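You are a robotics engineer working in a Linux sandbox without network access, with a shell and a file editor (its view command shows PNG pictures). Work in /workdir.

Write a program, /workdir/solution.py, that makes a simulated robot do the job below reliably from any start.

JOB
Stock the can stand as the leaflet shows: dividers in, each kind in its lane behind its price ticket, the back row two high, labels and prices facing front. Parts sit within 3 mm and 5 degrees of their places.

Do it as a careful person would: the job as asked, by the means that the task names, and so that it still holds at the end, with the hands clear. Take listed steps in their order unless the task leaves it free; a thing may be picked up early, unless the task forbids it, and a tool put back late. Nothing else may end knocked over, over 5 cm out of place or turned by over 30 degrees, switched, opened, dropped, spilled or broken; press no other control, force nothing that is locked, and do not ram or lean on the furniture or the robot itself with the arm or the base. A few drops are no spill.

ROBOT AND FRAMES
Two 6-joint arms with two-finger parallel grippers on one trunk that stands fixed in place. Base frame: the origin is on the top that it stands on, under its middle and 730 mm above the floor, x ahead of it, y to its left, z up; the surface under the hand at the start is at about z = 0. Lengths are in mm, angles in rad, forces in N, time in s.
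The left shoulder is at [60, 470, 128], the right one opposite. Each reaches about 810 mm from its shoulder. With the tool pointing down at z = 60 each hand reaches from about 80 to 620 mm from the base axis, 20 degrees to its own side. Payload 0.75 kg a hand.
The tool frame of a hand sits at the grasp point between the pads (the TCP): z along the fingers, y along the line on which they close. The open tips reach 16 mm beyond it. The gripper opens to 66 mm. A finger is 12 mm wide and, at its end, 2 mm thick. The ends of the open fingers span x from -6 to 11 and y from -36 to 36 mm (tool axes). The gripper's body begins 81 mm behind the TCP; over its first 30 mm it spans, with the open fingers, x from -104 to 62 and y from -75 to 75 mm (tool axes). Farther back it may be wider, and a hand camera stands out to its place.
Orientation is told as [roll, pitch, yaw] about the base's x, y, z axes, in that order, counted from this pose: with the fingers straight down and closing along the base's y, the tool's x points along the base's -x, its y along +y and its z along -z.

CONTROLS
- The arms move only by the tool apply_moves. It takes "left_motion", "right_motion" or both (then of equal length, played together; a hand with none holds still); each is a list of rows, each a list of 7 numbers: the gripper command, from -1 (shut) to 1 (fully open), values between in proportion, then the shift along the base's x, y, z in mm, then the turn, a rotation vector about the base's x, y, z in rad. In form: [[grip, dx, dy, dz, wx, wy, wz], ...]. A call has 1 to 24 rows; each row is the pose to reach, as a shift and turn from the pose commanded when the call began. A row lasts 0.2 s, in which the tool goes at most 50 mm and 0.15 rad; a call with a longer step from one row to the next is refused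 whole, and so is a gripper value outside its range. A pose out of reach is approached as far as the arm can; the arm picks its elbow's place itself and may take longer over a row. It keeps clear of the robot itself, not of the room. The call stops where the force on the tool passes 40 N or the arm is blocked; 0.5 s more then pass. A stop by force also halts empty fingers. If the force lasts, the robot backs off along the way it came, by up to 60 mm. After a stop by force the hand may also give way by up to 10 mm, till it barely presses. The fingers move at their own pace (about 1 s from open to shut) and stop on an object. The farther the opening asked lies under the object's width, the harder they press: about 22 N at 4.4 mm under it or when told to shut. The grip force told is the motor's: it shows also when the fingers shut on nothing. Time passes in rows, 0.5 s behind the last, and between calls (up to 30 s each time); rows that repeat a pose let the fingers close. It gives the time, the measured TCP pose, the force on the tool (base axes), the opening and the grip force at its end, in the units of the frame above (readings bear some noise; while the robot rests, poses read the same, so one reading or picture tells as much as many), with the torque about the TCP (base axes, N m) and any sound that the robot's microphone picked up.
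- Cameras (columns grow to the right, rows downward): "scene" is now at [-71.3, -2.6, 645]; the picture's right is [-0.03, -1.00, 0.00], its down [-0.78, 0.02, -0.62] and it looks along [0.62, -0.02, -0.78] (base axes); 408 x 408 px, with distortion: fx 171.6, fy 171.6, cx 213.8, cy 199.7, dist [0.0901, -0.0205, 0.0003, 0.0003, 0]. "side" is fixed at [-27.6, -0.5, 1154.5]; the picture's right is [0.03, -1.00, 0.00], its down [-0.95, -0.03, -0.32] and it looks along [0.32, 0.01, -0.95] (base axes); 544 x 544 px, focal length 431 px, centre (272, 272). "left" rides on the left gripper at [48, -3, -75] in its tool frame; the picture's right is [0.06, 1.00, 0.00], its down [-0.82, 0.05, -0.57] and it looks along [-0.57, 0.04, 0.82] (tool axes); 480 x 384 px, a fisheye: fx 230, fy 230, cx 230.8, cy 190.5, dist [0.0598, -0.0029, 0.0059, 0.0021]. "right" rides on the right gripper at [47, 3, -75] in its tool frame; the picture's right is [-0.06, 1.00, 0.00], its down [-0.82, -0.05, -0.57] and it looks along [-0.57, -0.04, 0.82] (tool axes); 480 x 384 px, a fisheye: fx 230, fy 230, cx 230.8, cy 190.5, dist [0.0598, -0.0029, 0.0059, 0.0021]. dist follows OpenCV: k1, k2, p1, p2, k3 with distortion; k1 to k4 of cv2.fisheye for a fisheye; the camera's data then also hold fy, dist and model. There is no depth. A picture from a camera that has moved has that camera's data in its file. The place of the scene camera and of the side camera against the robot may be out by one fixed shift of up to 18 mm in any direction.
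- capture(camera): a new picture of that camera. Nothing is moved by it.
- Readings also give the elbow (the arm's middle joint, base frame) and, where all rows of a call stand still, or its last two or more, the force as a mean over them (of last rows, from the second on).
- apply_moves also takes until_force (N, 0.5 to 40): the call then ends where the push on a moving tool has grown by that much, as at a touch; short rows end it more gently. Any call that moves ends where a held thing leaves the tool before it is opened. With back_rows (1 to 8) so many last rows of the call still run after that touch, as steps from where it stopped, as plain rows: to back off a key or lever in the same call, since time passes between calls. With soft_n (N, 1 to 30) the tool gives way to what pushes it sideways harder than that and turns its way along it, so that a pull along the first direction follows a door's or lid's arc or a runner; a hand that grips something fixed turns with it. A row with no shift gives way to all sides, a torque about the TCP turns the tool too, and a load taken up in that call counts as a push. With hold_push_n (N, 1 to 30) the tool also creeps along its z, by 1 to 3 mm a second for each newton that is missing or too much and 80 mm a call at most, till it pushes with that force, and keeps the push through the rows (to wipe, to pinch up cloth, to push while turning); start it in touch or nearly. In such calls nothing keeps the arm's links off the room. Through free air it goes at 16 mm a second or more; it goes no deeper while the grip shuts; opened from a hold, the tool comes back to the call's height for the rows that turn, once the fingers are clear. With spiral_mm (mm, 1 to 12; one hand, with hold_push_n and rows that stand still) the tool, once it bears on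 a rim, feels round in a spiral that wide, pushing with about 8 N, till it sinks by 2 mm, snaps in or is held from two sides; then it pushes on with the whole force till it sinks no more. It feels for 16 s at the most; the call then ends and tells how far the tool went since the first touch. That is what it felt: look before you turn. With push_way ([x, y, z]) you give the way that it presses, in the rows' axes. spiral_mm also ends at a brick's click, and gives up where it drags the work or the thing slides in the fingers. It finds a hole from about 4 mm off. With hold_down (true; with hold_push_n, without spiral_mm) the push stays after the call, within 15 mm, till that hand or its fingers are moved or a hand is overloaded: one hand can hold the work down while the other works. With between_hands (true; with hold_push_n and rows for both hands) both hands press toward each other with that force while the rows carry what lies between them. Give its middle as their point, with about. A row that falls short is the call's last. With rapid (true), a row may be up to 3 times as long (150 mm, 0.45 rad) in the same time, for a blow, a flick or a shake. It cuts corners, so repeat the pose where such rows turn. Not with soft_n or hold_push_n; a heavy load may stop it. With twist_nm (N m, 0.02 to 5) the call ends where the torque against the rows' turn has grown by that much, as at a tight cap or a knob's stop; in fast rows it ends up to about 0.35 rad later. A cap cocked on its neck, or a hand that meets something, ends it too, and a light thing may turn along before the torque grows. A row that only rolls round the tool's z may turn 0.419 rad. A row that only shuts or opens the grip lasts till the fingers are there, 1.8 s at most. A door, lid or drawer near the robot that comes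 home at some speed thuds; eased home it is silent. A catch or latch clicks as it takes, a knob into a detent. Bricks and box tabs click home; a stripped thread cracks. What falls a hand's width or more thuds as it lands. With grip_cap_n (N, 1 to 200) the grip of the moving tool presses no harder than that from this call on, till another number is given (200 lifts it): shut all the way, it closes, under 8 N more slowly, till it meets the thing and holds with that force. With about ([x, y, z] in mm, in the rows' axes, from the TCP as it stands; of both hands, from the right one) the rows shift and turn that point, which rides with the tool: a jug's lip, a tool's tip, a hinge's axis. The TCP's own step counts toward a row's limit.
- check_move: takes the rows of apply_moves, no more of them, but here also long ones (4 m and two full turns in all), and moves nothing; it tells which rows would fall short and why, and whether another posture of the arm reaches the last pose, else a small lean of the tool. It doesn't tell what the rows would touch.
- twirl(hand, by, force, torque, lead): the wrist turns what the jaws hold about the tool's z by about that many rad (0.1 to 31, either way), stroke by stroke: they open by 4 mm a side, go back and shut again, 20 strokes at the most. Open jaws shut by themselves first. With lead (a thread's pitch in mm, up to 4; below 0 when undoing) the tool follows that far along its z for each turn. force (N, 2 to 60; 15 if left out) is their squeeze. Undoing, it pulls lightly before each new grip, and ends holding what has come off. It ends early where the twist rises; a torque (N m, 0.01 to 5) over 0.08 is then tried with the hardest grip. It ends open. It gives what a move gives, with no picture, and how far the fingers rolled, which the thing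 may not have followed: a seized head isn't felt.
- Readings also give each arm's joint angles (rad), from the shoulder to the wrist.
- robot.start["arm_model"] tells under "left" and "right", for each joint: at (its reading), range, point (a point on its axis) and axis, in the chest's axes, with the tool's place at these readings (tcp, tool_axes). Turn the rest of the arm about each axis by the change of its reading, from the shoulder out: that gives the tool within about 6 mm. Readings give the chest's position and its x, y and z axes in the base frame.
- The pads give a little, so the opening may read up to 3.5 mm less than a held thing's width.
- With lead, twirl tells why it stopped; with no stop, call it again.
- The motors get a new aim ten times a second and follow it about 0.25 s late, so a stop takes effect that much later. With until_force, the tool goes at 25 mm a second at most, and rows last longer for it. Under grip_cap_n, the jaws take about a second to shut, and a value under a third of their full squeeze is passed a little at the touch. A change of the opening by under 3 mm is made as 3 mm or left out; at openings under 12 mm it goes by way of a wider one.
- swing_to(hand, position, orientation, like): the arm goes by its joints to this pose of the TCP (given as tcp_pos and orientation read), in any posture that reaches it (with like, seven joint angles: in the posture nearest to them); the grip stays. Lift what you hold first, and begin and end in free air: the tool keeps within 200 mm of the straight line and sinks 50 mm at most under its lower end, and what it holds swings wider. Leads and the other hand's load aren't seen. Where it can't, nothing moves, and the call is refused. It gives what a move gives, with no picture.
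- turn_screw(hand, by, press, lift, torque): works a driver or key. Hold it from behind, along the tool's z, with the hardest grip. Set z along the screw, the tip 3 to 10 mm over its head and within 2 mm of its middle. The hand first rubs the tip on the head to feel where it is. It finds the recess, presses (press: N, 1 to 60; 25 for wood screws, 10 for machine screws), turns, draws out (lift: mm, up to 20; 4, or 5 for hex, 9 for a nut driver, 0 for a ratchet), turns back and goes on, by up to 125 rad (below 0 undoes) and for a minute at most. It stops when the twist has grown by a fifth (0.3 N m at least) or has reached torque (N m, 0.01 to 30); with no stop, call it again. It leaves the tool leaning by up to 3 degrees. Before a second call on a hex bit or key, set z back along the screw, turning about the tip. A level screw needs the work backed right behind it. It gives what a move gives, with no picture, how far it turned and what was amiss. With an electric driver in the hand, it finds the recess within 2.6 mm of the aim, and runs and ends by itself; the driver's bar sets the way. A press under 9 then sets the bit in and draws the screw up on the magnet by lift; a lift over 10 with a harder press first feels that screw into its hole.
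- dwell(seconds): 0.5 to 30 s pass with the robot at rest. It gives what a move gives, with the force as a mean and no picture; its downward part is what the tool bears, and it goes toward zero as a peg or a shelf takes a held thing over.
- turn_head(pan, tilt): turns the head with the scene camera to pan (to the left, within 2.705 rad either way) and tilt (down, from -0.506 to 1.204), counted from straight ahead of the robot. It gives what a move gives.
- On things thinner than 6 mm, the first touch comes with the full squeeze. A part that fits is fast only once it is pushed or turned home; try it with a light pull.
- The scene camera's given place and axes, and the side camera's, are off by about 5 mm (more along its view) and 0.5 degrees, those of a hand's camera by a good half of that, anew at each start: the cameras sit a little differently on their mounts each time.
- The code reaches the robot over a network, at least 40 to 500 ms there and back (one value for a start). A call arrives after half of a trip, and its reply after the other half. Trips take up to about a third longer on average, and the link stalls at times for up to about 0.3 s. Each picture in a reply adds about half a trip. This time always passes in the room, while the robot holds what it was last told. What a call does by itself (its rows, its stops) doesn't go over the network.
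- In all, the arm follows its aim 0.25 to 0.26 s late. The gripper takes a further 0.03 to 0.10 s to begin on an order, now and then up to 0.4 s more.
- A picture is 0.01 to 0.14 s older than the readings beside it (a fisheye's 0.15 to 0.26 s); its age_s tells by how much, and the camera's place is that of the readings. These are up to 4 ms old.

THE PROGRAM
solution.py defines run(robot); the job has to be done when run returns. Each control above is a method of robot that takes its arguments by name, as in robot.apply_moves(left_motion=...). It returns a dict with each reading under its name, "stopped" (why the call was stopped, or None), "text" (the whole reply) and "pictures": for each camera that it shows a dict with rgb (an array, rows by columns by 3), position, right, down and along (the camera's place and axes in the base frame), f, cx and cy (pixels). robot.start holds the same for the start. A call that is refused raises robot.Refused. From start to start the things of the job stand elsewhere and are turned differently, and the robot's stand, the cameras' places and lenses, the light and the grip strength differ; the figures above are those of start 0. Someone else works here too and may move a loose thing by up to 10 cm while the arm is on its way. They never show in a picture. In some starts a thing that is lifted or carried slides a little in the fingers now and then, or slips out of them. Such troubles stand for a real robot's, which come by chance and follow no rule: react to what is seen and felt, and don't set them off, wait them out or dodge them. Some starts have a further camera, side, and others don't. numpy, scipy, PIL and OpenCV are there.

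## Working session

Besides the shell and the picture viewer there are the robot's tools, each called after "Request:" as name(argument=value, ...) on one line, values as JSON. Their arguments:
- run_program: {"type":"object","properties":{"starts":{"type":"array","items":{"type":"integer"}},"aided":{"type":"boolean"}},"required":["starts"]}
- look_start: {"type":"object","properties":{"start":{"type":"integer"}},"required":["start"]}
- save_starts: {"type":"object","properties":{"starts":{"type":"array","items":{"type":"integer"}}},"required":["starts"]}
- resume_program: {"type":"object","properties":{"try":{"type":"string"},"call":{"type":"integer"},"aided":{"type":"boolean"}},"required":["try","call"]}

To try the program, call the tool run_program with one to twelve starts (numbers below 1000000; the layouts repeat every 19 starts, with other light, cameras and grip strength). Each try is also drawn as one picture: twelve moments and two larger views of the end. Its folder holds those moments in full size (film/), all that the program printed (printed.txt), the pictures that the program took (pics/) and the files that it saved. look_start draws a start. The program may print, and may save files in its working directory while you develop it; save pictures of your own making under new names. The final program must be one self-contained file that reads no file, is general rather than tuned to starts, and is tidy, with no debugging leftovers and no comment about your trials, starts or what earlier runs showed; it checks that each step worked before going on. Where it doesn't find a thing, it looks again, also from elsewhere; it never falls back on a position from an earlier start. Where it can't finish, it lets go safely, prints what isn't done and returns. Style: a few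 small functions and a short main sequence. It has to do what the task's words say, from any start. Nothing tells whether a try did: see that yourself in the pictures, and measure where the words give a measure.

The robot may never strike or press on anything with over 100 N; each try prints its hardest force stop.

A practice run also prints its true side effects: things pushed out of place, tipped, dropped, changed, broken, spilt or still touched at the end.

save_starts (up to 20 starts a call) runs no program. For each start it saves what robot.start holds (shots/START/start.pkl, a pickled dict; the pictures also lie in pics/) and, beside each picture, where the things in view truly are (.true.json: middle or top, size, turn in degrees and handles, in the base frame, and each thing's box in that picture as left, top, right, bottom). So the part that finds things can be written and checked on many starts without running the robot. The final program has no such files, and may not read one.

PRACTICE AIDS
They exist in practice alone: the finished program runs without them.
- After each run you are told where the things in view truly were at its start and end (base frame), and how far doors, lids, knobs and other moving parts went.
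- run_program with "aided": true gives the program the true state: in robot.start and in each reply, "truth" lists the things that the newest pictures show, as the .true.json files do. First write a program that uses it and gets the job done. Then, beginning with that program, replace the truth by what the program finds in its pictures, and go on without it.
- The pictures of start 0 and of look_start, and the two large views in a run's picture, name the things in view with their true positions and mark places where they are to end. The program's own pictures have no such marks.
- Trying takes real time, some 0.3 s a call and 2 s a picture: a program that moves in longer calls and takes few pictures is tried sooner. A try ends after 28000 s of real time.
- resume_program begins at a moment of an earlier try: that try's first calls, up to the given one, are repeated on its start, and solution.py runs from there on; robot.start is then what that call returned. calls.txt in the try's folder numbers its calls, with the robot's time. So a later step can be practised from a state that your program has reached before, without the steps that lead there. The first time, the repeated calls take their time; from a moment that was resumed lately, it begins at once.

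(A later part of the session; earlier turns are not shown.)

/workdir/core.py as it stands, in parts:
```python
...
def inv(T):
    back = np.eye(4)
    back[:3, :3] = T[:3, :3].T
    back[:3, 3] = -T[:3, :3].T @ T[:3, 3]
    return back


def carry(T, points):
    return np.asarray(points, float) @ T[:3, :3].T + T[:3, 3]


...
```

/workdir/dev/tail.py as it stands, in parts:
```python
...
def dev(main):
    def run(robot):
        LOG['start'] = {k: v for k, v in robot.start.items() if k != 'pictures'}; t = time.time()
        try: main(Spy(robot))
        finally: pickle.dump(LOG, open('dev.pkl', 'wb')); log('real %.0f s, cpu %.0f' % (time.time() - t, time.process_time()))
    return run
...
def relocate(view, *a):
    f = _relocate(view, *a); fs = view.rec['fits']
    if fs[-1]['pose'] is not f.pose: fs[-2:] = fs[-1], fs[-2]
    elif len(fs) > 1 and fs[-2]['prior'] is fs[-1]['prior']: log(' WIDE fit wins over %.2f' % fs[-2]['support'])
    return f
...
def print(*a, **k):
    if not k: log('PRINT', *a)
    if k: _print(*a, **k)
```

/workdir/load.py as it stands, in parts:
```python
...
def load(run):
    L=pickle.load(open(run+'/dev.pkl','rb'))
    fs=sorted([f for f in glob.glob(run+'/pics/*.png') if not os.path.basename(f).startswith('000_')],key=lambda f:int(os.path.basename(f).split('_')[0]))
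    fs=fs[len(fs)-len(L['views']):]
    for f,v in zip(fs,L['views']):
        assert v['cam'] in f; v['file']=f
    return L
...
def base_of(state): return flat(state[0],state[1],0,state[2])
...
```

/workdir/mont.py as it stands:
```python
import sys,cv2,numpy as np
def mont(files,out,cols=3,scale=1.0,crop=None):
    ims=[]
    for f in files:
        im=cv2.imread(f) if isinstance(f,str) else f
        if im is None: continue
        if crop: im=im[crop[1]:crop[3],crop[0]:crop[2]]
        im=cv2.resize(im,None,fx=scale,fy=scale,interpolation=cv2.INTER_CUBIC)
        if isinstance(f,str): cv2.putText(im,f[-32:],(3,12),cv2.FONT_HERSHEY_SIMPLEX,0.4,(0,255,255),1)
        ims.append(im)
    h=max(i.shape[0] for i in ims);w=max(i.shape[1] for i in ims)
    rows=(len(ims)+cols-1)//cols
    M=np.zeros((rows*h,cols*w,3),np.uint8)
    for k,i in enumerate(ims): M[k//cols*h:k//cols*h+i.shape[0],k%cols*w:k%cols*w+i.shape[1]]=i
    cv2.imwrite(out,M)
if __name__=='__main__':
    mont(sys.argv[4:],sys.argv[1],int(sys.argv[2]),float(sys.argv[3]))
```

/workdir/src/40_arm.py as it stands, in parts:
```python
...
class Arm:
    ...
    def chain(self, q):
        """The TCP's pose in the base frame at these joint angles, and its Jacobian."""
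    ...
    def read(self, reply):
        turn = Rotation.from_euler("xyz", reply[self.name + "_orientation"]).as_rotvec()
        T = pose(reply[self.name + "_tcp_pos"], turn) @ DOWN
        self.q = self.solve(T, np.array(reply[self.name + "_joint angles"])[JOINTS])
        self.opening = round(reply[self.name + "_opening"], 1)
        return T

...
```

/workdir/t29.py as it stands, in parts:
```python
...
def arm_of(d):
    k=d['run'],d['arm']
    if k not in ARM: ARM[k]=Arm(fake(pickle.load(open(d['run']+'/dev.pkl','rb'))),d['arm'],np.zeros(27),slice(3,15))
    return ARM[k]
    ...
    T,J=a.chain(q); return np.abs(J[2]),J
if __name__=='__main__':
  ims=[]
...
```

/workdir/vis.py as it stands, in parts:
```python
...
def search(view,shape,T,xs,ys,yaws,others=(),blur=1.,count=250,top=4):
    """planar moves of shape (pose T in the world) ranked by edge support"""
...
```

View /workdir/v/a.png

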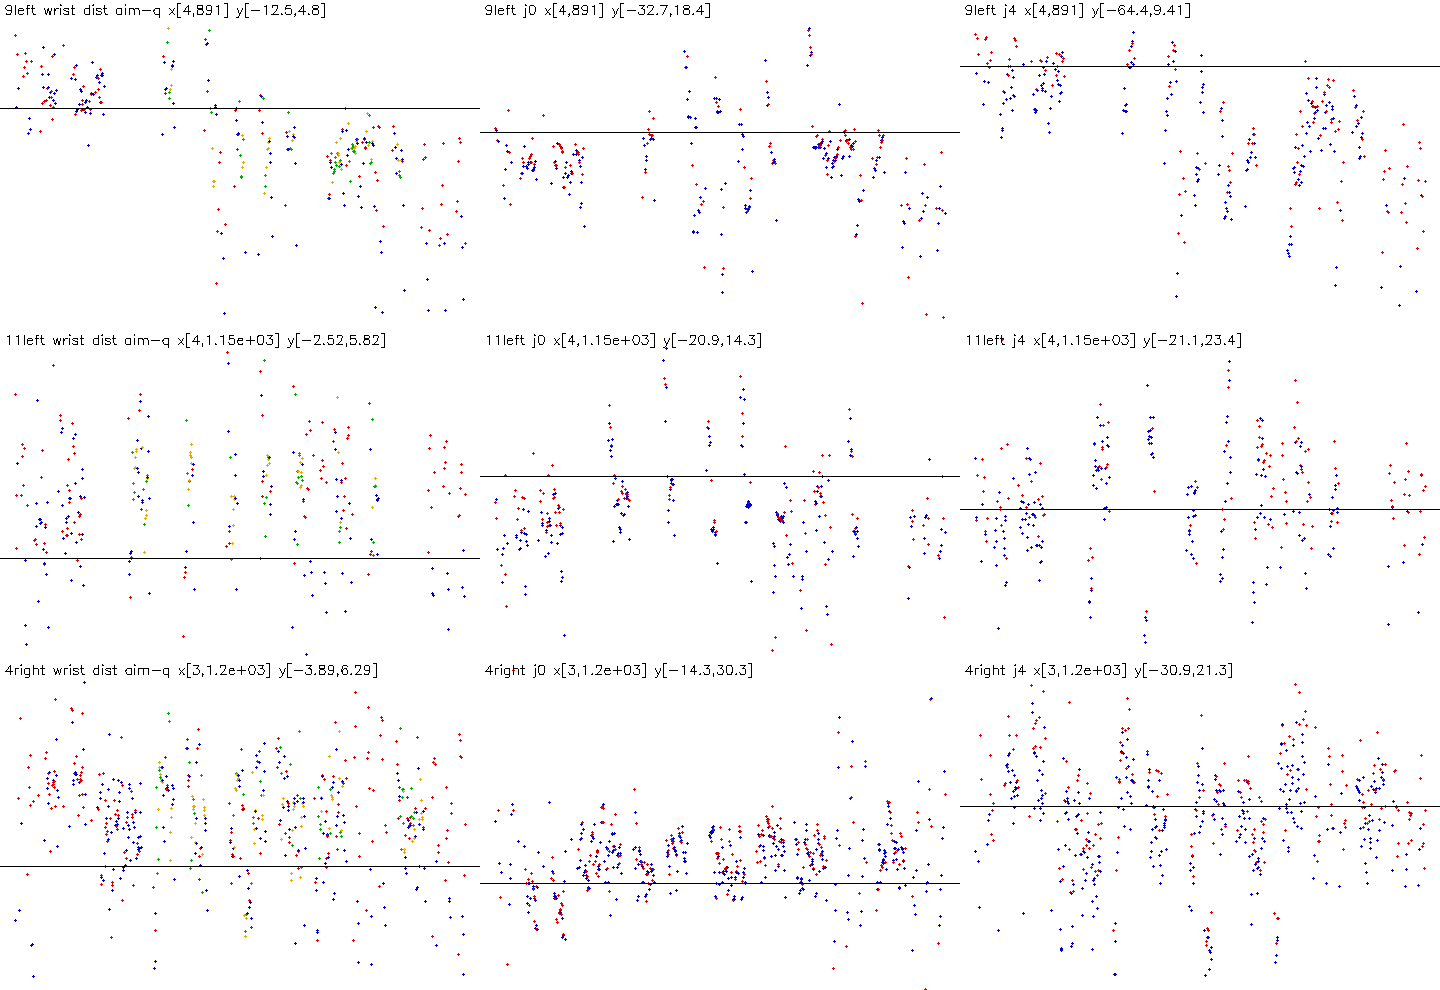

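```bash
cd /workdir && cat > t31.py <<'EOF'
from t29 import *
from scipy.optimize import least_squares
from multiprocessing import Pool
np.set_printoptions(precision=1,suppress=True,linewidth=200)
def prep(run,arm):
    stops=[int(l[1:].split()[0]) for l in open('runs/018_start%s/dev.txt'%run) if 'TEXT' in l and 'stopped' in l and arm in l]+[9999]
    E=[d for d in D if d['run'].endswith('start'+run) and d['arm']==arm and len(d['As'])>1]
    segs=np.searchsorted(stops,[d['call'] for d in E]); k=np.bincount(segs).argmax(); E=[d for d,s in zip(E,segs) if s==k]
    a=arm_of(E[0]); N=8
    As=np.array([np.concatenate([np.repeat(d['As'][:1],40,0),d['As']])[-40:] for d in E])
    Js=np.array([a.chain(d['q'])[1] for d in E]); q=np.array([d['q'] for d in E]); q0=np.array([d['q0'] for d in E])
    return dict(E=E,As=As,J=Js,Ji=np.linalg.inv(Js),q=q,q0=q0,load=np.array([d['load'] for d in E],float),lev=-Js[:,2])
def predict(P,p):
    off=P['Ji']@np.r_[p[:3],p[3:6]/1000]; lev=P['lev']/500; z=0*lev[:,0]; ld=P['load']
    sag=np.stack([z,-p[6]*lev[:,1]-p[7]*lev[:,2]-p[8]*ld*lev[:,1]-p[20],-p[9]*lev[:,2]-p[10]*ld*lev[:,2],-p[11]*lev[:,3],-p[11]*lev[:,4]-p[12]*ld*lev[:,4],z],1)/1000
    play=np.abs(np.stack([p[13]+z,p[14]+p[15]*lev[:,1]+p[21]*ld*lev[:,1],p[16]+z,p[17]+z,p[18]+z,p[19]+z],1))/1000
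    q=P['q0'].copy()
    for i in range(40):
        A=P['As'][:,i]+off-sag; q=np.clip(q,A-play,A+play)
    return q
def fit(k):
    P=prep(*k); p0=np.r_[np.zeros(13),2.5,4,13,4,2,2,2,0,0]
    W=np.array([1,1,1,200,200,200])
    res=lambda p: np.r_[((P['J']@(predict(P,p)-P['q'])[...,None])[...,0]*W).ravel(),(p-p0)*.05]
    r=least_squares(res,p0,loss='cauchy',f_scale=1.5); e=r.fun[:-len(p0)].reshape(-1,6)
    big=np.array([np.abs(d['q']-d['q0']).max()>.15 for d in P['E']])
    return k,r.x,np.percentile(np.abs(e[big]),[50,90],axis=0),np.abs(e[big][:,2]).max(),len(e)
if __name__=='__main__':
    with Pool(2) as pl:
        for k,x,e,m,n in pl.map(fit,[(s,a) for s in ('1','4','5','6','8','11') for a in('left','right')]):
            print(k[0],k[1][0],'off',x[:6],'sag',x[[20,6,7,8,9,10,11,12]],'play',x[[13,14,15,21,16,17,18,19]],'e50',e[0,:3],'e90',e[1,:3],'max %.0f'%m)
EOF
OMP_NUM_THREADS=1 python3 t31.py | sed -E 's/ +/ /g; s/\[ /[/g'
python3 - <<'EOF'
import re,glob,numpy as np
M=[]
for f in glob.glob('/workdir/runs/018_start*/dev.txt'):
    for l in open(f):
        m=re.search(r'glide \w+ \[([^]]*)\] miss \[([^]]*)\]',l)
        if m and float(m.group(1).split()[2])>140: M.append([float(x) for x in m.group(2).split()])
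print('now',np.percentile(np.abs(M),[50,90,99],axis=0)[:,:3].round(1))
EOF
```

```text
1 l off [-1.1 -0.2 3.4 -3.6 -8.2 -1.7] sag [10.8 30.5 -25.1 2.8 10.5 4.3 -7.6 2.8] play [3. 5.4 15. 1.7 8.2 3.5 4.3 3.7] e50 [0.4 0.4 0.4] e90 [1. 1. 1.] max 15
1 r off [-2.2 -0.9 3.5 6.6 -6.3 1.4] sag [7.7 30.3 -22.9 3.8 6.6 4.2 -11.2 1.3] play [2.2 4.4 13.2 1.7 6.8 2.4 3.8 2.7] e50 [0.4 0.4 0.4] e90 [1. 1. 0.9] max 5
4 l off [-1.1 -0.5 3.9 -5.9 -9. 0.6] sag [18. 30.5 -33.8 2.1 10.5 5.9 -4.4 -6.8] play [3.3 6.1 15. 1.3 8.6 4.1 4.2 4.5] e50 [0.8 0.8 0.7] e90 [1.7 1.7 2. ] max 17
4 r off [-1.5 -1.1 3.4 9.3 2.1 2.8] sag [6.8 32.5 -23.7 2.1 8.3 6. -17.2 1. ] play [2.9 6.2 13.4 2.2 7.7 2.7 5.6 3.6] e50 [0.7 0.7 0.7] e90 [1.7 1.6 1.9] max 9
5 l off [-0.9 -0.3 2.4 -2.8 -7.2 0.7] sag [8.5 30.7 -24.3 3.1 9.5 5. -5.6 -5.1] play [2.7 6.5 11.8 1.7 8.2 3.2 4. 3.5] e50 [0.7 0.6 0.7] e90 [1.6 1.6 2.1] max 14
5 r off [-2.3 -0.7 2.4 5.7 -1.6 1.7] sag [4.4 33.4 -21.5 2.5 6.2 4.8 -16.2 10.2] play [2.9 5.9 14.3 2.1 7.8 3.7 5.6 3.4] e50 [0.7 0.7 0.7] e90 [1.7 1.9 1.8] max 9
6 l off [-1. -0.5 2.9 -3.3 -7.1 -0.6] sag [12.7 34.2 -33.1 0.6 8.6 10.5 -0.4 -31.4] play [2.5 6.9 13.3 1.7 8.3 3.5 5.1 3.5] e50 [0.6 0.7 0.7] e90 [1.7 1.8 2.2] max 13
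6 r off [-1.6 -1.6 2.2 7.6 2. 1.7] sag [5.5 35.5 -28.9 3.3 8.4 4.1 -11.1 9.5] play [2.7 6.6 14.4 1.7 8.2 2.6 5.3 3.8] e50 [0.7 0.8 0.6] e90 [1.7 1.7 1.8] max 20
8 l off [-0.8 0.2 3.1 -5.2 -10.1 -0.7] sag [12.6 28.6 -25. 3.3 10. 2.2 -8.4 3.4] play [2.8 5.9 12.5 2.7 8.2 3.7 4.1 2.7] e50 [0.7 0.7 0.7] e90 [1.8 1.5 2.3] max 13
8 r off [-2. -1.6 2.8 9.3 1.2 1.2] sag [10.5 37. -36.6 3.8 9.4 1.4 -15.3 5.7] play [3. 5.1 13.7 2. 7. 3.9 5.2 3.6] e50 [0.6 0.6 0.7] e90 [1.6 1.9 1.9] max 10
11 l off [-1.4 0. 3.5 -4.9 -9.8 -0.3] sag [16.8 30.1 -31.1 2.9 10.1 4.5 -2.2 -7.4] play [2.6 5.6 14.6 1.4 7.7 3.1 3.5 3.8] e50 [0.5 0.5 0.6] e90 [1.4 1.3 1.4] max 16
11 r off [-1.3 -0.8 1.3 6.9 1.6 0.5] sag [8.7 33.6 -29.2 2.4 8.5 6.2 -11.3 -4.7] play [2.7 5. 13.3 1.6 8.7 2. 3.9 2.5] e50 [0.5 0.5 0.5] e90 [1.4 1.4 1.3] max 4
now [[ 0.9  0.9  2.3]
 [ 2.3  2.4  6.7]
 [ 4.2  4.5 14.4]]
```

```bash
cd /workdir && cat > t32.py <<'EOF'
from t31 import *
KEYS=[(s,a) for s in ('1','3','4','5','6','7','8','10','11','0') for a in('left','right')]
def model(lev,ld,p):
    lev=lev/500; z=0*ld; l1,l2,l3,l4=lev[...,1],lev[...,2],lev[...,3],lev[...,4]
    sag=np.stack([z,-(p[0]*l1+p[1]*l2+p[2]*l4+p[15])-p[3]*ld*l1,-(p[4]*l2+p[5]*l4)-p[6]*ld*l2,-p[7]*l3,-p[8]*l4,z],-1)/1000
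    play=np.abs(np.stack([p[9]+z,p[10]+p[11]*l1+p[16]*ld*l1+p[18]*l2,p[12]+z,p[13]+z,p[14]+z,p[17]+z],-1))/1000
    return sag,play
def pred(P,p,off,sl=slice(None)):
    sag,play=model(P['lev'][sl],P['load'][sl],p); o=P['Ji'][sl]@np.r_[off[:3],off[3:]/1000]-sag; q=P['q0'][sl].copy()
    for i in range(40): A=P['As'][sl][...,i,:]+o; q=np.clip(q,A-play,A+play)
    return q
W=np.array([1,1,1,200,200,200])
def res(P,p,off): return ((P['J']@(pred(P,p,off)-P['q'])[...,None])[...,0]*W).ravel()
if __name__=='__main__':
    Ps=[prep(*k) for k in KEYS]; pickle.dump([{k:v for k,v in P.items()} for P in Ps],open('ps.pkl','wb'))
    p=np.array([31,-25,0,2.5,9,0,4,-8,-8,2.8,5.7,13.7,8,3.2,4.5,10,1.8,3.4,0.]); offs=[np.array([-1.4,-.5,3,0,0,0.]) for P in Ps]
    for it in range(3):
        offs=[least_squares(lambda o:res(P,p,o),o,loss='cauchy',f_scale=1.5,max_nfev=8).x for P,o in zip(Ps,offs)]
        p=least_squares(lambda p:np.concatenate([res(P,p,o) for P,o in zip(Ps,offs)]),p,loss='cauchy',f_scale=1.5,max_nfev=6).x
        print(p)
    print(np.mean(offs[::2],0),np.mean(offs[1::2],0)); pickle.dump((p,offs),open('lagfit.pkl','wb'))
EOF
cat > t33.py <<'EOF'
from t32 import *
Ps=pickle.load(open('ps.pkl','rb')); p,offs=pickle.load(open('lagfit.pkl','rb'))
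kinds={}
for s in {k[0] for k in KEYS}:
    for l in open('runs/018_start%s/dev.txt'%s):
        w=l.split()
        if len(w)>2 and w[2] in('glide','nudge','dip','feel'): kinds['runs/018_start'+s,int(w[0][1:])]=w[2]
def sim(args):
    kb,ks,cl=args; out={}
    for P in Ps:
        off=np.array([0,0,3,0,0,0.])
        for i,d in enumerate(P['E']):
            r=P['q'][i]-pred(P,p,off,i); e=P['J'][i]@r; k=kinds.get((d['run'],d['call']),'grip'); big=np.abs(d['q']-d['q0']).max()>.15
            out.setdefault('big' if big else k,[]).append(e[:3])
            if k in('glide','nudge'): off+=(kb if big else ks)*np.clip(np.r_[e[:3],1000*e[3:]],-cl*np.array([1,1,1,5,5,5]),cl*np.array([1,1,1,5,5,5]))
    return args,' '.join('%s %s %s'%(k,np.percentile(np.abs(out[k])[:,:2],[50,90]).round(2).tolist(),np.percentile(np.abs(out[k])[:,2],[50,90,98]).round(1).tolist()) for k in('big','glide','nudge'))
with Pool(2) as pl:
    for a,s in pl.map(sim,[(.15,.15,3),(.3,.3,3),(.5,.5,3),(.75,.75,3),(1,1,3),(1,1,30)]): print(a,s)
EOF
time OMP_NUM_THREADS=1 python3 t32.py; time OMP_NUM_THREADS=1 python3 t33.py
```

```text
[ 31.4 -14.6 -17.3   3.1   8.7   3.7   4.2 -11.6  -9.7   2.7  11.9  16.8   7.7   3.5   4.5   3.9   2.4   3.5 -13.7]
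[ 31.5 -13.6 -18.5   3.1   8.7   3.9   4.3 -12.1  -9.7   2.7  12.   16.9   7.7   3.6   4.5   3.2   2.4   3.5 -13.9]
[ 31.5 -13.4 -18.7   3.1   8.6   4.    4.3 -12.3  -9.8   2.7  12.   16.9   7.7   3.6   4.5   3.    2.4   3.5 -13.9]
[-0.6 -0.3  4.  -6.  -7.5 -0.2] [-1.2 -0.7  3.8  8.7 -3.7  1. ]
(0.15, 0.15, 3) big [0.63, 1.76] [0.7, 2.2, 25.0] glide [0.52, 1.59] [0.8, 2.4, 28.4] nudge [0.46, 1.22] [0.5, 2.0, 27.0]
(0.3, 0.3, 3) big [0.65, 1.8] [0.7, 2.2, 13.5] glide [0.53, 1.58] [0.9, 2.5, 13.5] nudge [0.45, 1.19] [0.5, 1.8, 7.2]
(0.5, 0.5, 3) big [0.67, 1.86] [0.7, 2.3, 12.6] glide [0.57, 1.64] [0.9, 2.8, 8.5] nudge [0.45, 1.18] [0.5, 1.8, 6.5]
(0.75, 0.75, 3) big [0.71, 1.98] [0.8, 2.4, 11.9] glide [0.61, 1.69] [0.9, 3.0, 8.5] nudge [0.48, 1.25] [0.5, 2.0, 6.8]
(1, 1, 3) big [0.78, 2.13] [0.8, 2.6, 10.7] glide [0.68, 1.83] [1.0, 3.5, 7.6] nudge [0.51, 1.37] [0.5, 2.0, 5.8]
(1, 1, 30) big [0.78, 2.14] [0.8, 2.6, 9.1] glide [0.67, 1.82] [1.0, 3.5, 7.4] nudge [0.5, 1.31] [0.5, 1.7, 3.1]
real	0m11.057s
user	0m10.416s
sys	0m0.257s

real	0m6.286s
user	0m10.686s
sys	0m0.127s
```

```bash
cd /workdir
for s in 0 1 3 4 5 6 7 8 9 10 11 14; do grep -A1 "WIDE" runs/018_start$s/dev.txt | grep -v "^--" | paste - - | sed -E 's/ +/ /g; s/\[ /[/g; s/ [0-9]+s\]/]/g; s/WIDE fit wins over//; s/\t\[[0-9]+\]//; s/tint \[[^]]*\]//' | grep -vE "pose \[[0-9.]+ [-0-9.]+ 14[01]\." | sed "s/^/$s /" | cut -c1-185; done | head -24; echo; ./lg 018_start5 140 237 'look|glide|label|found [rgby]|nudge|dip' 170 | tail -22
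```

```text
0 [98]  0.42 hold sup 0.53 amt 61 op 5.2 step [2.1 0.2 -2.4 0. -0.6 0. ] pose [89.8 75.8 116.1 1.1 -0.6 0.2] TRUE [388. 44. 162.] yaw 0 tilt 0 z 117.0
0 [168]  0.52 hold sup 0.83 amt 72 op 5.2 step [3.7 -0.1 10. -0. 1. 0. ] pose [88.5 65.1 108.6 -0.7 -0.3 -0.3] TRUE [383. 36. 154.] yaw 0 tilt 2 z 107.0
0 [271]  0.45 hold sup 0.56 amt 41 op 2.1 step [8. 0.4 7.7 0. -6.8 0. ] pose [17.5 -202. 30.2 6.5 -1. -17.8] TRUE [317. -225. 59.] yaw -18 tilt 0 z 39.0
0 [275]  0.46 hold sup 0.61 amt 67 op 2.1 step [-8.1 0.1 -12.6 0. -2. 0. ] pose [11.3 -89.7 49.7 9.1 0. -0.1] TRUE [307. -120. 68.] yaw 0 tilt 1 z 48.0
0 [698]  0.48 hold sup 0.60 amt 129 op 52.1 step [-1.2 -0. 1. -0. -1.3 0. ] pose [133.7 -99.7 123.7 1.8 -0.6 0. ] TRUE [429. -132. 167.] yaw 0 tilt 2 z 122.0
1 [69]  0.50 hold sup 0.61 amt 68 op 5.0 step [1.4 -0.4 -1.6 -0.1 2.3 -0.1] pose [81.9 0.2 60.4 0.5 2.2 0.1] TRUE [380. -30. 104.] yaw 0 tilt 0 z 59.0
3 [70]  0.58 hold sup 0.70 amt 78 op 5.0 step [4.3 -0.4 -2.7 -0.1 0.3 -0.1] pose [79.1 0.4 59.4 0.6 0.1 -0.4] TRUE [331. -30. 104.] yaw 0 tilt 1 z 59.0
3 [137]  0.54 hold sup 0.68 amt 75 op 5.0 step [3.8 -0.4 -3.5 -0.1 1. -0.1] pose [78.8 1.6 62.2 0.5 1.3 0.3] TRUE [330. -28. 106.] yaw 0 tilt 1 z 61.0
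5 [73]  0.47 hold sup 0.59 amt 75 op 5.0 step [1.7 -0.2 -0.9 -0. 0.8 -0.1] pose [83.7 70.8 61.2 0.7 0.8 0. ] TRUE [382. -9. 106.] yaw 0 tilt 1 z 61.0
5 [290]  0.57 hold sup 0.68 amt 62 op 5.0 step [-1.3 0.1 3.6 0. -0.3 0. ] pose [87.4 0.6 69.2 -0.4 -0.5 0. ] TRUE [380. -79. 114.] yaw 0 tilt 0 z 69.0
5 [300]  0.45 hold sup 0.71 amt 63 op 5.0 step [7.1 0. -9.6 -0. 9.4 -0. ] pose [66.6 3.2 104.2 0.7 9.2 -0.4] TRUE [368. -77. 150.] yaw 0 tilt 10 z 93.0
5 [303]  0.51 hold sup 0.67 amt 63 op 5.0 step [0.6 0. 2.2 -0. 0.5 -0. ] pose [84.5 0.2 78.4 -1.7 0.7 -0.2] TRUE [380. -78. 124.] yaw 0 tilt 2 z 78.0
5 [397]  0.59 hold sup 0.69 amt 78 op 5.0 step [-0.8 -0.1 -0. 0. -1.3 -0. ] pose [94.5 73.3 118.9 1. -1.2 0.3] TRUE [390. -7. 165.] yaw 0 tilt 1 z 120.0
5 [992]  0.33 hold sup 0.44 amt 136 op 52.6 step [6.5 -0.2 2.1 0. 2. -0. ] pose [130.4 105.5 153.9 1.5 1.5 0.5] TRUE [431. 23. 201.] yaw 2 tilt 6 z 154.0
5 [1142]  0.20 sight blue can True sup 0.60 amt 86  pose [-90.3 53.1 -0.1 0. -0. 60.2] step [-14.6 -25.3 -0.1 0. -0. 0. ] TRUE [206. -24. 44.] yaw -71 tilt 0 z 0.0
6 [146]  0.47 hold sup 0.61 amt 63 op 5.2 step [0.4 0.1 -3.1 -0. 0.4 0. ] pose [85.4 0.3 100.5 0.8 0.2 -0.8] TRUE [380. -80. 147.] yaw -1 tilt 1 z 101.0
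6 [175]  0.57 hold sup 0.67 amt 77 op 5.2 step [0.1 0.2 -3.6 0. 0.1 0. ] pose [174.1 218. 34.5 0.5 -0.2 11.9] TRUE [470. 137. 81.] yaw 12 tilt 0 z 36.0
7 [65]  0.40 hold sup 0.56 amt 70 op 5.0 step [-4.2 0.3 4.3 0. -2.2 0.1] pose [91.2 63.9 113.3 -1. -2.6 -0.2] TRUE [381. -16. 161.] yaw 0 tilt 1 z 116.0
7 [101]  0.58 hold sup 0.69 amt 77 op 5.0 step [4.3 -0.2 5.7 -0. -1.4 0. ] pose [92.9 73.3 113.6 1.2 -1.8 0. ] TRUE [389. -8. 162.] yaw 0 tilt 1 z 116.0
7 [137]  0.47 hold sup 0.57 amt 71 op 5.0 step [-2.4 0.3 2.7 0. -1.8 0.1] pose [88.6 63.7 111.6 -0.6 -2. -0.6] TRUE [381. -16. 159.] yaw 0 tilt 1 z 114.0
7 [202]  0.49 hold sup 0.61 amt 67 op 5.0 step [-4. 0.2 2.7 0. -0.8 0. ] pose [90.6 65.5 118.2 -0.9 -1.2 0.3] TRUE [381. -14. 164.] yaw 0 tilt 1 z 118.0
8 [69]  0.53 hold sup 0.66 amt 73 op 5.0 step [-3.2 0.3 6.3 0. -1.2 0.1] pose [91.6 2.3 57.7 0.5 -1.3 0. ] TRUE [382. -28. 106.] yaw 0 tilt 1 z 61.0
8 [99]  0.53 hold sup 0.72 amt 53 op 5.0 step [8. 0.1 4.7 0. 1.7 0. ] pose [90.4 5.4 125.3 1.1 9.2 0.1] TRUE [386. -26. 173.] yaw 0 tilt 9 z 118.0
8 [135]  0.50 hold sup 0.60 amt 73 op 5.0 step [-2.8 0.3 5.9 0. -3.2 0.1] pose [90.9 -3.8 93.8 0.4 -3.3 -0.2] TRUE [381. -34. 142.] yaw 0 tilt 1 z 97.0

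[141] hold sup 0.56 amt 67 op 5.0 step [-0.2 -0.3 0.1 -0.1 -0.2 -0.1] pose [84.6 67.4 110.1 0.1 -0.8 0.1] TRUE [382. -12. 156.] yaw 0 tilt 1 z 110.0
[141] WATCH
[143] hold sup 0.62 amt 84 op 5.0 step [-1.8 -0. -0.9 0. -0. -0. ] pose [85.7 67.4 111.9 0.1 -0.8 0.1] TRUE [381. -12. 156.] yaw 0 tilt 1 z 110.0
[145] hold sup 0.50 amt 67 op 5.0 step [-0.2 -0.3 0.1 -0.1 -0.2 -0.1] pose [85.7 69.1 62.9 0.4 -0.5 0.1] TRUE [382. -11. 107.] yaw 0 tilt 0 z 62.0
[150] feel [0.3 -2.2 0. 1.5 3.5] did [-0.7 -2.4 -5.9 -0.1 -0. -0.1] at [83.4 68. 56. 0.2 0.4 0. ] Fz 1.0
[150] WORK True
[150] ENTER white divider True
[153] LET_GO
[159] sight white divider True sup 0.94 amt 94 tint [40 40] pose [91.9 68.2 8.6 0.2 0. -0.1] step [0.4 -0. 0.6 0.2 0. -0.1] TRUE [388. -12. 53.] yaw 0 tilt 0 z 8.0
[159] PLAN white divider right head 0 tilt 30 from [91.9 68.2 8.6 -0.1] to [91.5 0. 8. 0. ]
[162] sight white divider False sup 0.88 amt 74 tint [9 37] pose [92.1 68.1 7.9 0.2 0. -0.1] step [0.3 -0.1 -0.7 -0. -0. 0. ] TRUE [388. -12. 53.] yaw 0 tilt 0 z 8.0
[162] PRINT the white divider is not where it was
[197] found white divider 0.84 [138.9 206.9 8. -10.9]
[197] found white divider 0.73 [91.3 68.8 8.4 -0.3]
[197] PLAN white divider right head 0 tilt 30 from [91.3 68.8 8.4 -0.3] to [91.5 0. 8. 0. ]
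[199] sight white divider False sup 0.84 amt 92 tint [11 39] pose [92.1 68.4 6.4 0.1 -0. -0.1] step [0.8 -0.4 -2. 0.1 -0. 0.2] TRUE [388. -12. 53.] yaw 0 tilt 0 z 8.0
[199] PRINT the white divider is not where it was
[234] found white divider 0.83 [140.3 206.7 7. -10.9]
[234] found white divider 0.74 [90.9 69. 8.7 -0.2]
[234] PLAN white divider right head 0 tilt 30 from [90.9 69. 8.7 -0.2] to [91.5 0. 8. 0. ]
[236] sight white divider False sup 0.82 amt 92 tint [10 39] pose [91.8 68.5 6.4 0.2 0. 0. ] step [1. -0.5 -2.3 0.1 0.1 0.2] TRUE [388. -12. 53.] yaw 0 tilt 0 z 8.0
[236] PRINT the white divider is not where it was
```

```bash
cd /workdir && ./lg 018_start6 419 423 'look' 200;  ./lg 018_start10 446 451 'look' 200; for a in "0 329 330" "3 157 158" "7 663 664" "10 278 279"; do set -- $a; echo S$1; ./lg 018_start$1 $(($2-1)) $3 'look|PRINT' 170; done; cat > t34.py <<'EOF'
from load import *
import sys
# truth changes between consecutive views for things that are not held
for run in sorted(glob.glob('runs/%s_start*'%sys.argv[1])):
    L=pickle.load(open(run+'/dev.pkl','rb'))
    lines=open(run+'/dev.txt').read().split('\n')
    for l in lines:
        if 'has left' in l and 'PRINT' in l:
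            c=int(l[1:].split()[0]); name={'blue':'herring','red':'tomato','white':'divider','yellow':'pineapple','green':'beans'}[l.split()[4]]
            base=base_of(L['state']); seen=set()
            for r in L['views']:
                if c<r['call']<c+40:
                    for t in r['truth'] or []:
                        if name in t['name'] and (t['tilt']>1 or t['foot_top_z'][0] not in(4,7,8,18,53)): seen.add((tuple(carry(base,t['centre']).round()),t['yaw'],t['tilt'],t['foot_top_z'][0]))
            print(run,c,name,list(seen)[:2])
EOF
python3 t34.py 018 | sed 's/np.float64//g'
```

```text
[419] glide left [-105.6 131.9 110. ] miss [0.9 -2. 4.1 -0.2 -0.1 0.1] op 66.1 F [4.3, -9.9, 0.5]
[420] sight red can True sup 0.68 amt 91 tint [58 68] pose [-74.6 80.8 -0. -0. 0. -0.1] step [1.1 1. -0. -0. 0. -0. ] 
[420] label 0 match 0.94
[420] PLAN red can right head 60 tilt 10 from [-74.6 80.8 -0. -0.1] to [131.4 -34.1 52.9 0. ]
[421] glide left [-50. 439.5 260. ] miss [0.5 -0.4 5.6 -0.4 -0.6 -0.1] op 66.1 F [-0.3, -1.5, -6.0]
[422] glide right [-104.7 29. 110. ] miss [-4.2 -4.7 -6.4 -0.8 -0.1 0. ] op 66.1 F [-1.8, -8.8, -2.4]
[423] sight red can False sup 0.11 amt 89 tint [2 68] pose [-77.7 82. -0.1 -0. -0. -0.1] step [-3.1 1.1 -0. -0. -0. -0. ] 
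[423] PRINT the red can is not where it was
[446] glide right [102.1 -87.4 162.9] miss [0.2 0.1 1.5 0.3 -0.1 0.2] op 65.9 F [8.5, 6.9, 1.8]
[447] sight red can True sup 0.73 amt 78 tint [61 64] pose [132.6 -35.4 53. -0. -0. 0.2] step [0.7 -0. 0.1 -0. -0. 0. ] 
[447] label 0 match 0.94
[447] ===== green can
[447] PLAN green can right head 60 tilt 0 from [66.6 -327.1 5.8 -22. ] to [131.4 -102.3 52.9 0. ]
[448] glide right [19.2 -364.1 115.8] miss [0.7 3.3 7.1 0.5 -0.6 0.2] op 65.9 F [7.1, 0.0, 1.4]
[449] sight green can True sup 0.61 amt 88 tint [35 64] pose [67.3 -326.6 4.6 0.1 -0.1 -22. ] step [0.7 0.5 -1.2 0. 0. 0. ] 
[449] label 0 match 0.89
[449] TAKE
[450] glide right [67.3 -326.6 104.6] miss [-3.7 -2. -2.4 0.2 -0. 0.1] op 65.9 F [-6.4, -1.4, -0.8]
[451] sight green can False sup 0.70 amt 102 tint [0 28] pose [67.1 -327. 4. 0. -0. -22. ] step [-0.2 -0.4 -0.6 0. -0. -0. ] 
[451] PRINT the green can is not where it was
S0
[328] nudge [2. -0.1] did [1.4 0.3 0.1 0.1 -0.4 -0. ] at [129.9 102.8 115.6] Fz 1.6
[330] TEXT ['stopped in row 6 (left hand): the held thing left the tool; the commanded pose is now the measured one']
S3
[156] glide left [63.4 233.5 70.6] miss [-0.3 -0.6 0.9 -0. -0. -0.2] op 17.8 F [0.8, -0.9, 4.4]
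[158] TEXT ['stopped in row 5 (left hand): the held thing left the tool; the commanded pose is now the measured one']
S7
[662] glide left [-74.8 83. 62.5] miss [-0.6 -0.3 2.5 -0.7 -0.1 -0.4] op 62.0 F [0.5, -3.3, 4.1]
[664] TEXT ['stopped in row 5 (left hand): the held thing left the tool; the commanded pose is now the measured one']
S10
[277] nudge [0.4 2.1] did [0.4 1.9 -0.3 0.5 -0.2 -0.3] at [-52.3 453.7 68.7] Fz 2.1
[279] TEXT ['stopped in row 5 (left hand): the held thing left the tool; the commanded pose is now the measured one']
runs/018_start0 330 herring []
runs/018_start10 279 herring []
runs/018_start3 158 divider []
runs/018_start7 664 herring [(((-79.0), (107.0), (44.0)), -44.0, 0, 0.0)]
runs/018_start9 398 tomato []
```

```bash
cd /workdir && ./lg 018_start6 424 462 'look|glide|label|found [gby]|found white' 200 | head; grep -H "PRINT.*not where" runs/018_start{0,3,4,8,11,14}/dev.txt | wc -l; python3 - <<'EOF'
import re,glob,numpy as np
# per part type: calls, takes
from collections import defaultdict
S=defaultdict(list)
for f in sorted(glob.glob('/workdir/runs/018_start*/dev.txt')):
    n=0; 
    for l in open(f):
        if '=====' in l: n+=1; S[n].append([0,0,0])
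        elif n:
            if l.split()[2:]==['TAKE']: S[n][-1][0]+=1
            if 'ENTER' in l: S[n][-1][1]+=1; S[n][-1][2]+='False' in l
for n in S: print(n,'takes',[s[0] for s in S[n]],*(('enter',[s[1] for s in S[n]],'fail',sum(s[2] for s in S[n])) if n<8 else ()))
EOF
```

```text
[458] found red can 0.76 [-50.4 168.1 1.9 3. ]
[458] found red can 0.72 [68.4 439.4 5.6 -10. ]
[458] found red can 0.65 [65.5 355.5 6.2 4. ]
[458] PLAN red can right head 60 tilt 28 from [-50.4 168.1 1.9 3. ] to [131.4 -34.1 52.9 0. ]
[460] sight red can True sup 0.60 amt 92 tint [64 72] pose [-49.9 168.4 -0.5 -0.3 0.3 3. ] step [0.5 0.3 -2.4 -0. -0. 0. ] 
[460] TAKE
[462] sight red can True sup 0.74 amt 121 tint [57 60] pose [-49.4 168.5 -1.2 0. -0.1 3. ] step [0.4 0.1 -0.7 0. -0.1 0. ] 
16
1 takes [2, 2, 1, 2, 3, 2, 2, 2, 2, 2, 2, 2] enter [2, 2, 1, 2, 7, 2, 2, 2, 2, 2, 2, 2] fail 0
2 takes [1, 1, 1, 1, 1, 1, 2, 2, 1, 2, 2, 1] enter [1, 1, 1, 1, 1, 1, 2, 3, 1, 2, 2, 1] fail 0
3 takes [1, 1, 1, 1, 0, 2, 1, 2, 1, 1, 1, 1] enter [1, 1, 1, 1, 0, 1, 1, 2, 1, 1, 1, 1] fail 0
4 takes [1, 1, 1, 1, 1, 1, 1, 1, 1, 1, 1, 1] enter [1, 1, 1, 1, 1, 1, 1, 1, 1, 1, 1, 1] fail 0
5 takes [1, 1, 1, 1, 1, 1, 1, 1, 1, 1, 1, 1] enter [1, 1, 1, 1, 4, 1, 1, 1, 1, 1, 1, 1] fail 3
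6 takes [1, 1, 1, 1, 1, 1, 1, 1, 1, 1, 1, 1] enter [1, 1, 1, 1, 2, 1, 1, 1, 1, 1, 1, 1] fail 1
7 takes [1, 1, 1, 1, 1, 1, 1, 1, 1, 1, 1, 1] enter [1, 1, 1, 1, 1, 1, 1, 1, 1, 2, 1, 1] fail 1
8 takes [4, 1, 2, 2, 1, 1, 1, 2, 2, 1, 2, 1]
9 takes [1, 1, 2, 3, 1, 1, 2, 1, 1, 1, 1, 2]
10 takes [5, 2, 2, 3, 4, 3, 2, 2, 2, 2, 1, 2]
11 takes [2, 1, 2, 1, 1, 1, 1, 1, 1, 1, 1, 1]
12 takes [4, 3, 1, 1, 1, 1, 2, 1, 2, 1, 1, 1]
13 takes [1, 1, 1, 2, 1, 1, 4, 1, 1, 1, 3, 1]
14 takes [1, 2, 2, 2, 2, 2, 2, 2, 2, 3, 2, 2]
15 takes [3, 1, 1, 1, 1, 1, 2, 1, 1, 1, 1, 1]
16 takes [7, 5, 2, 3, 3, 1, 1, 9, 1, 5, 7, 4]
17 takes [2, 1, 1, 1, 3, 4, 3, 2, 2, 1, 2]
18 takes [0, 5, 7, 2, 3, 2, 4, 5]
19 takes [7, 1, 2]
```

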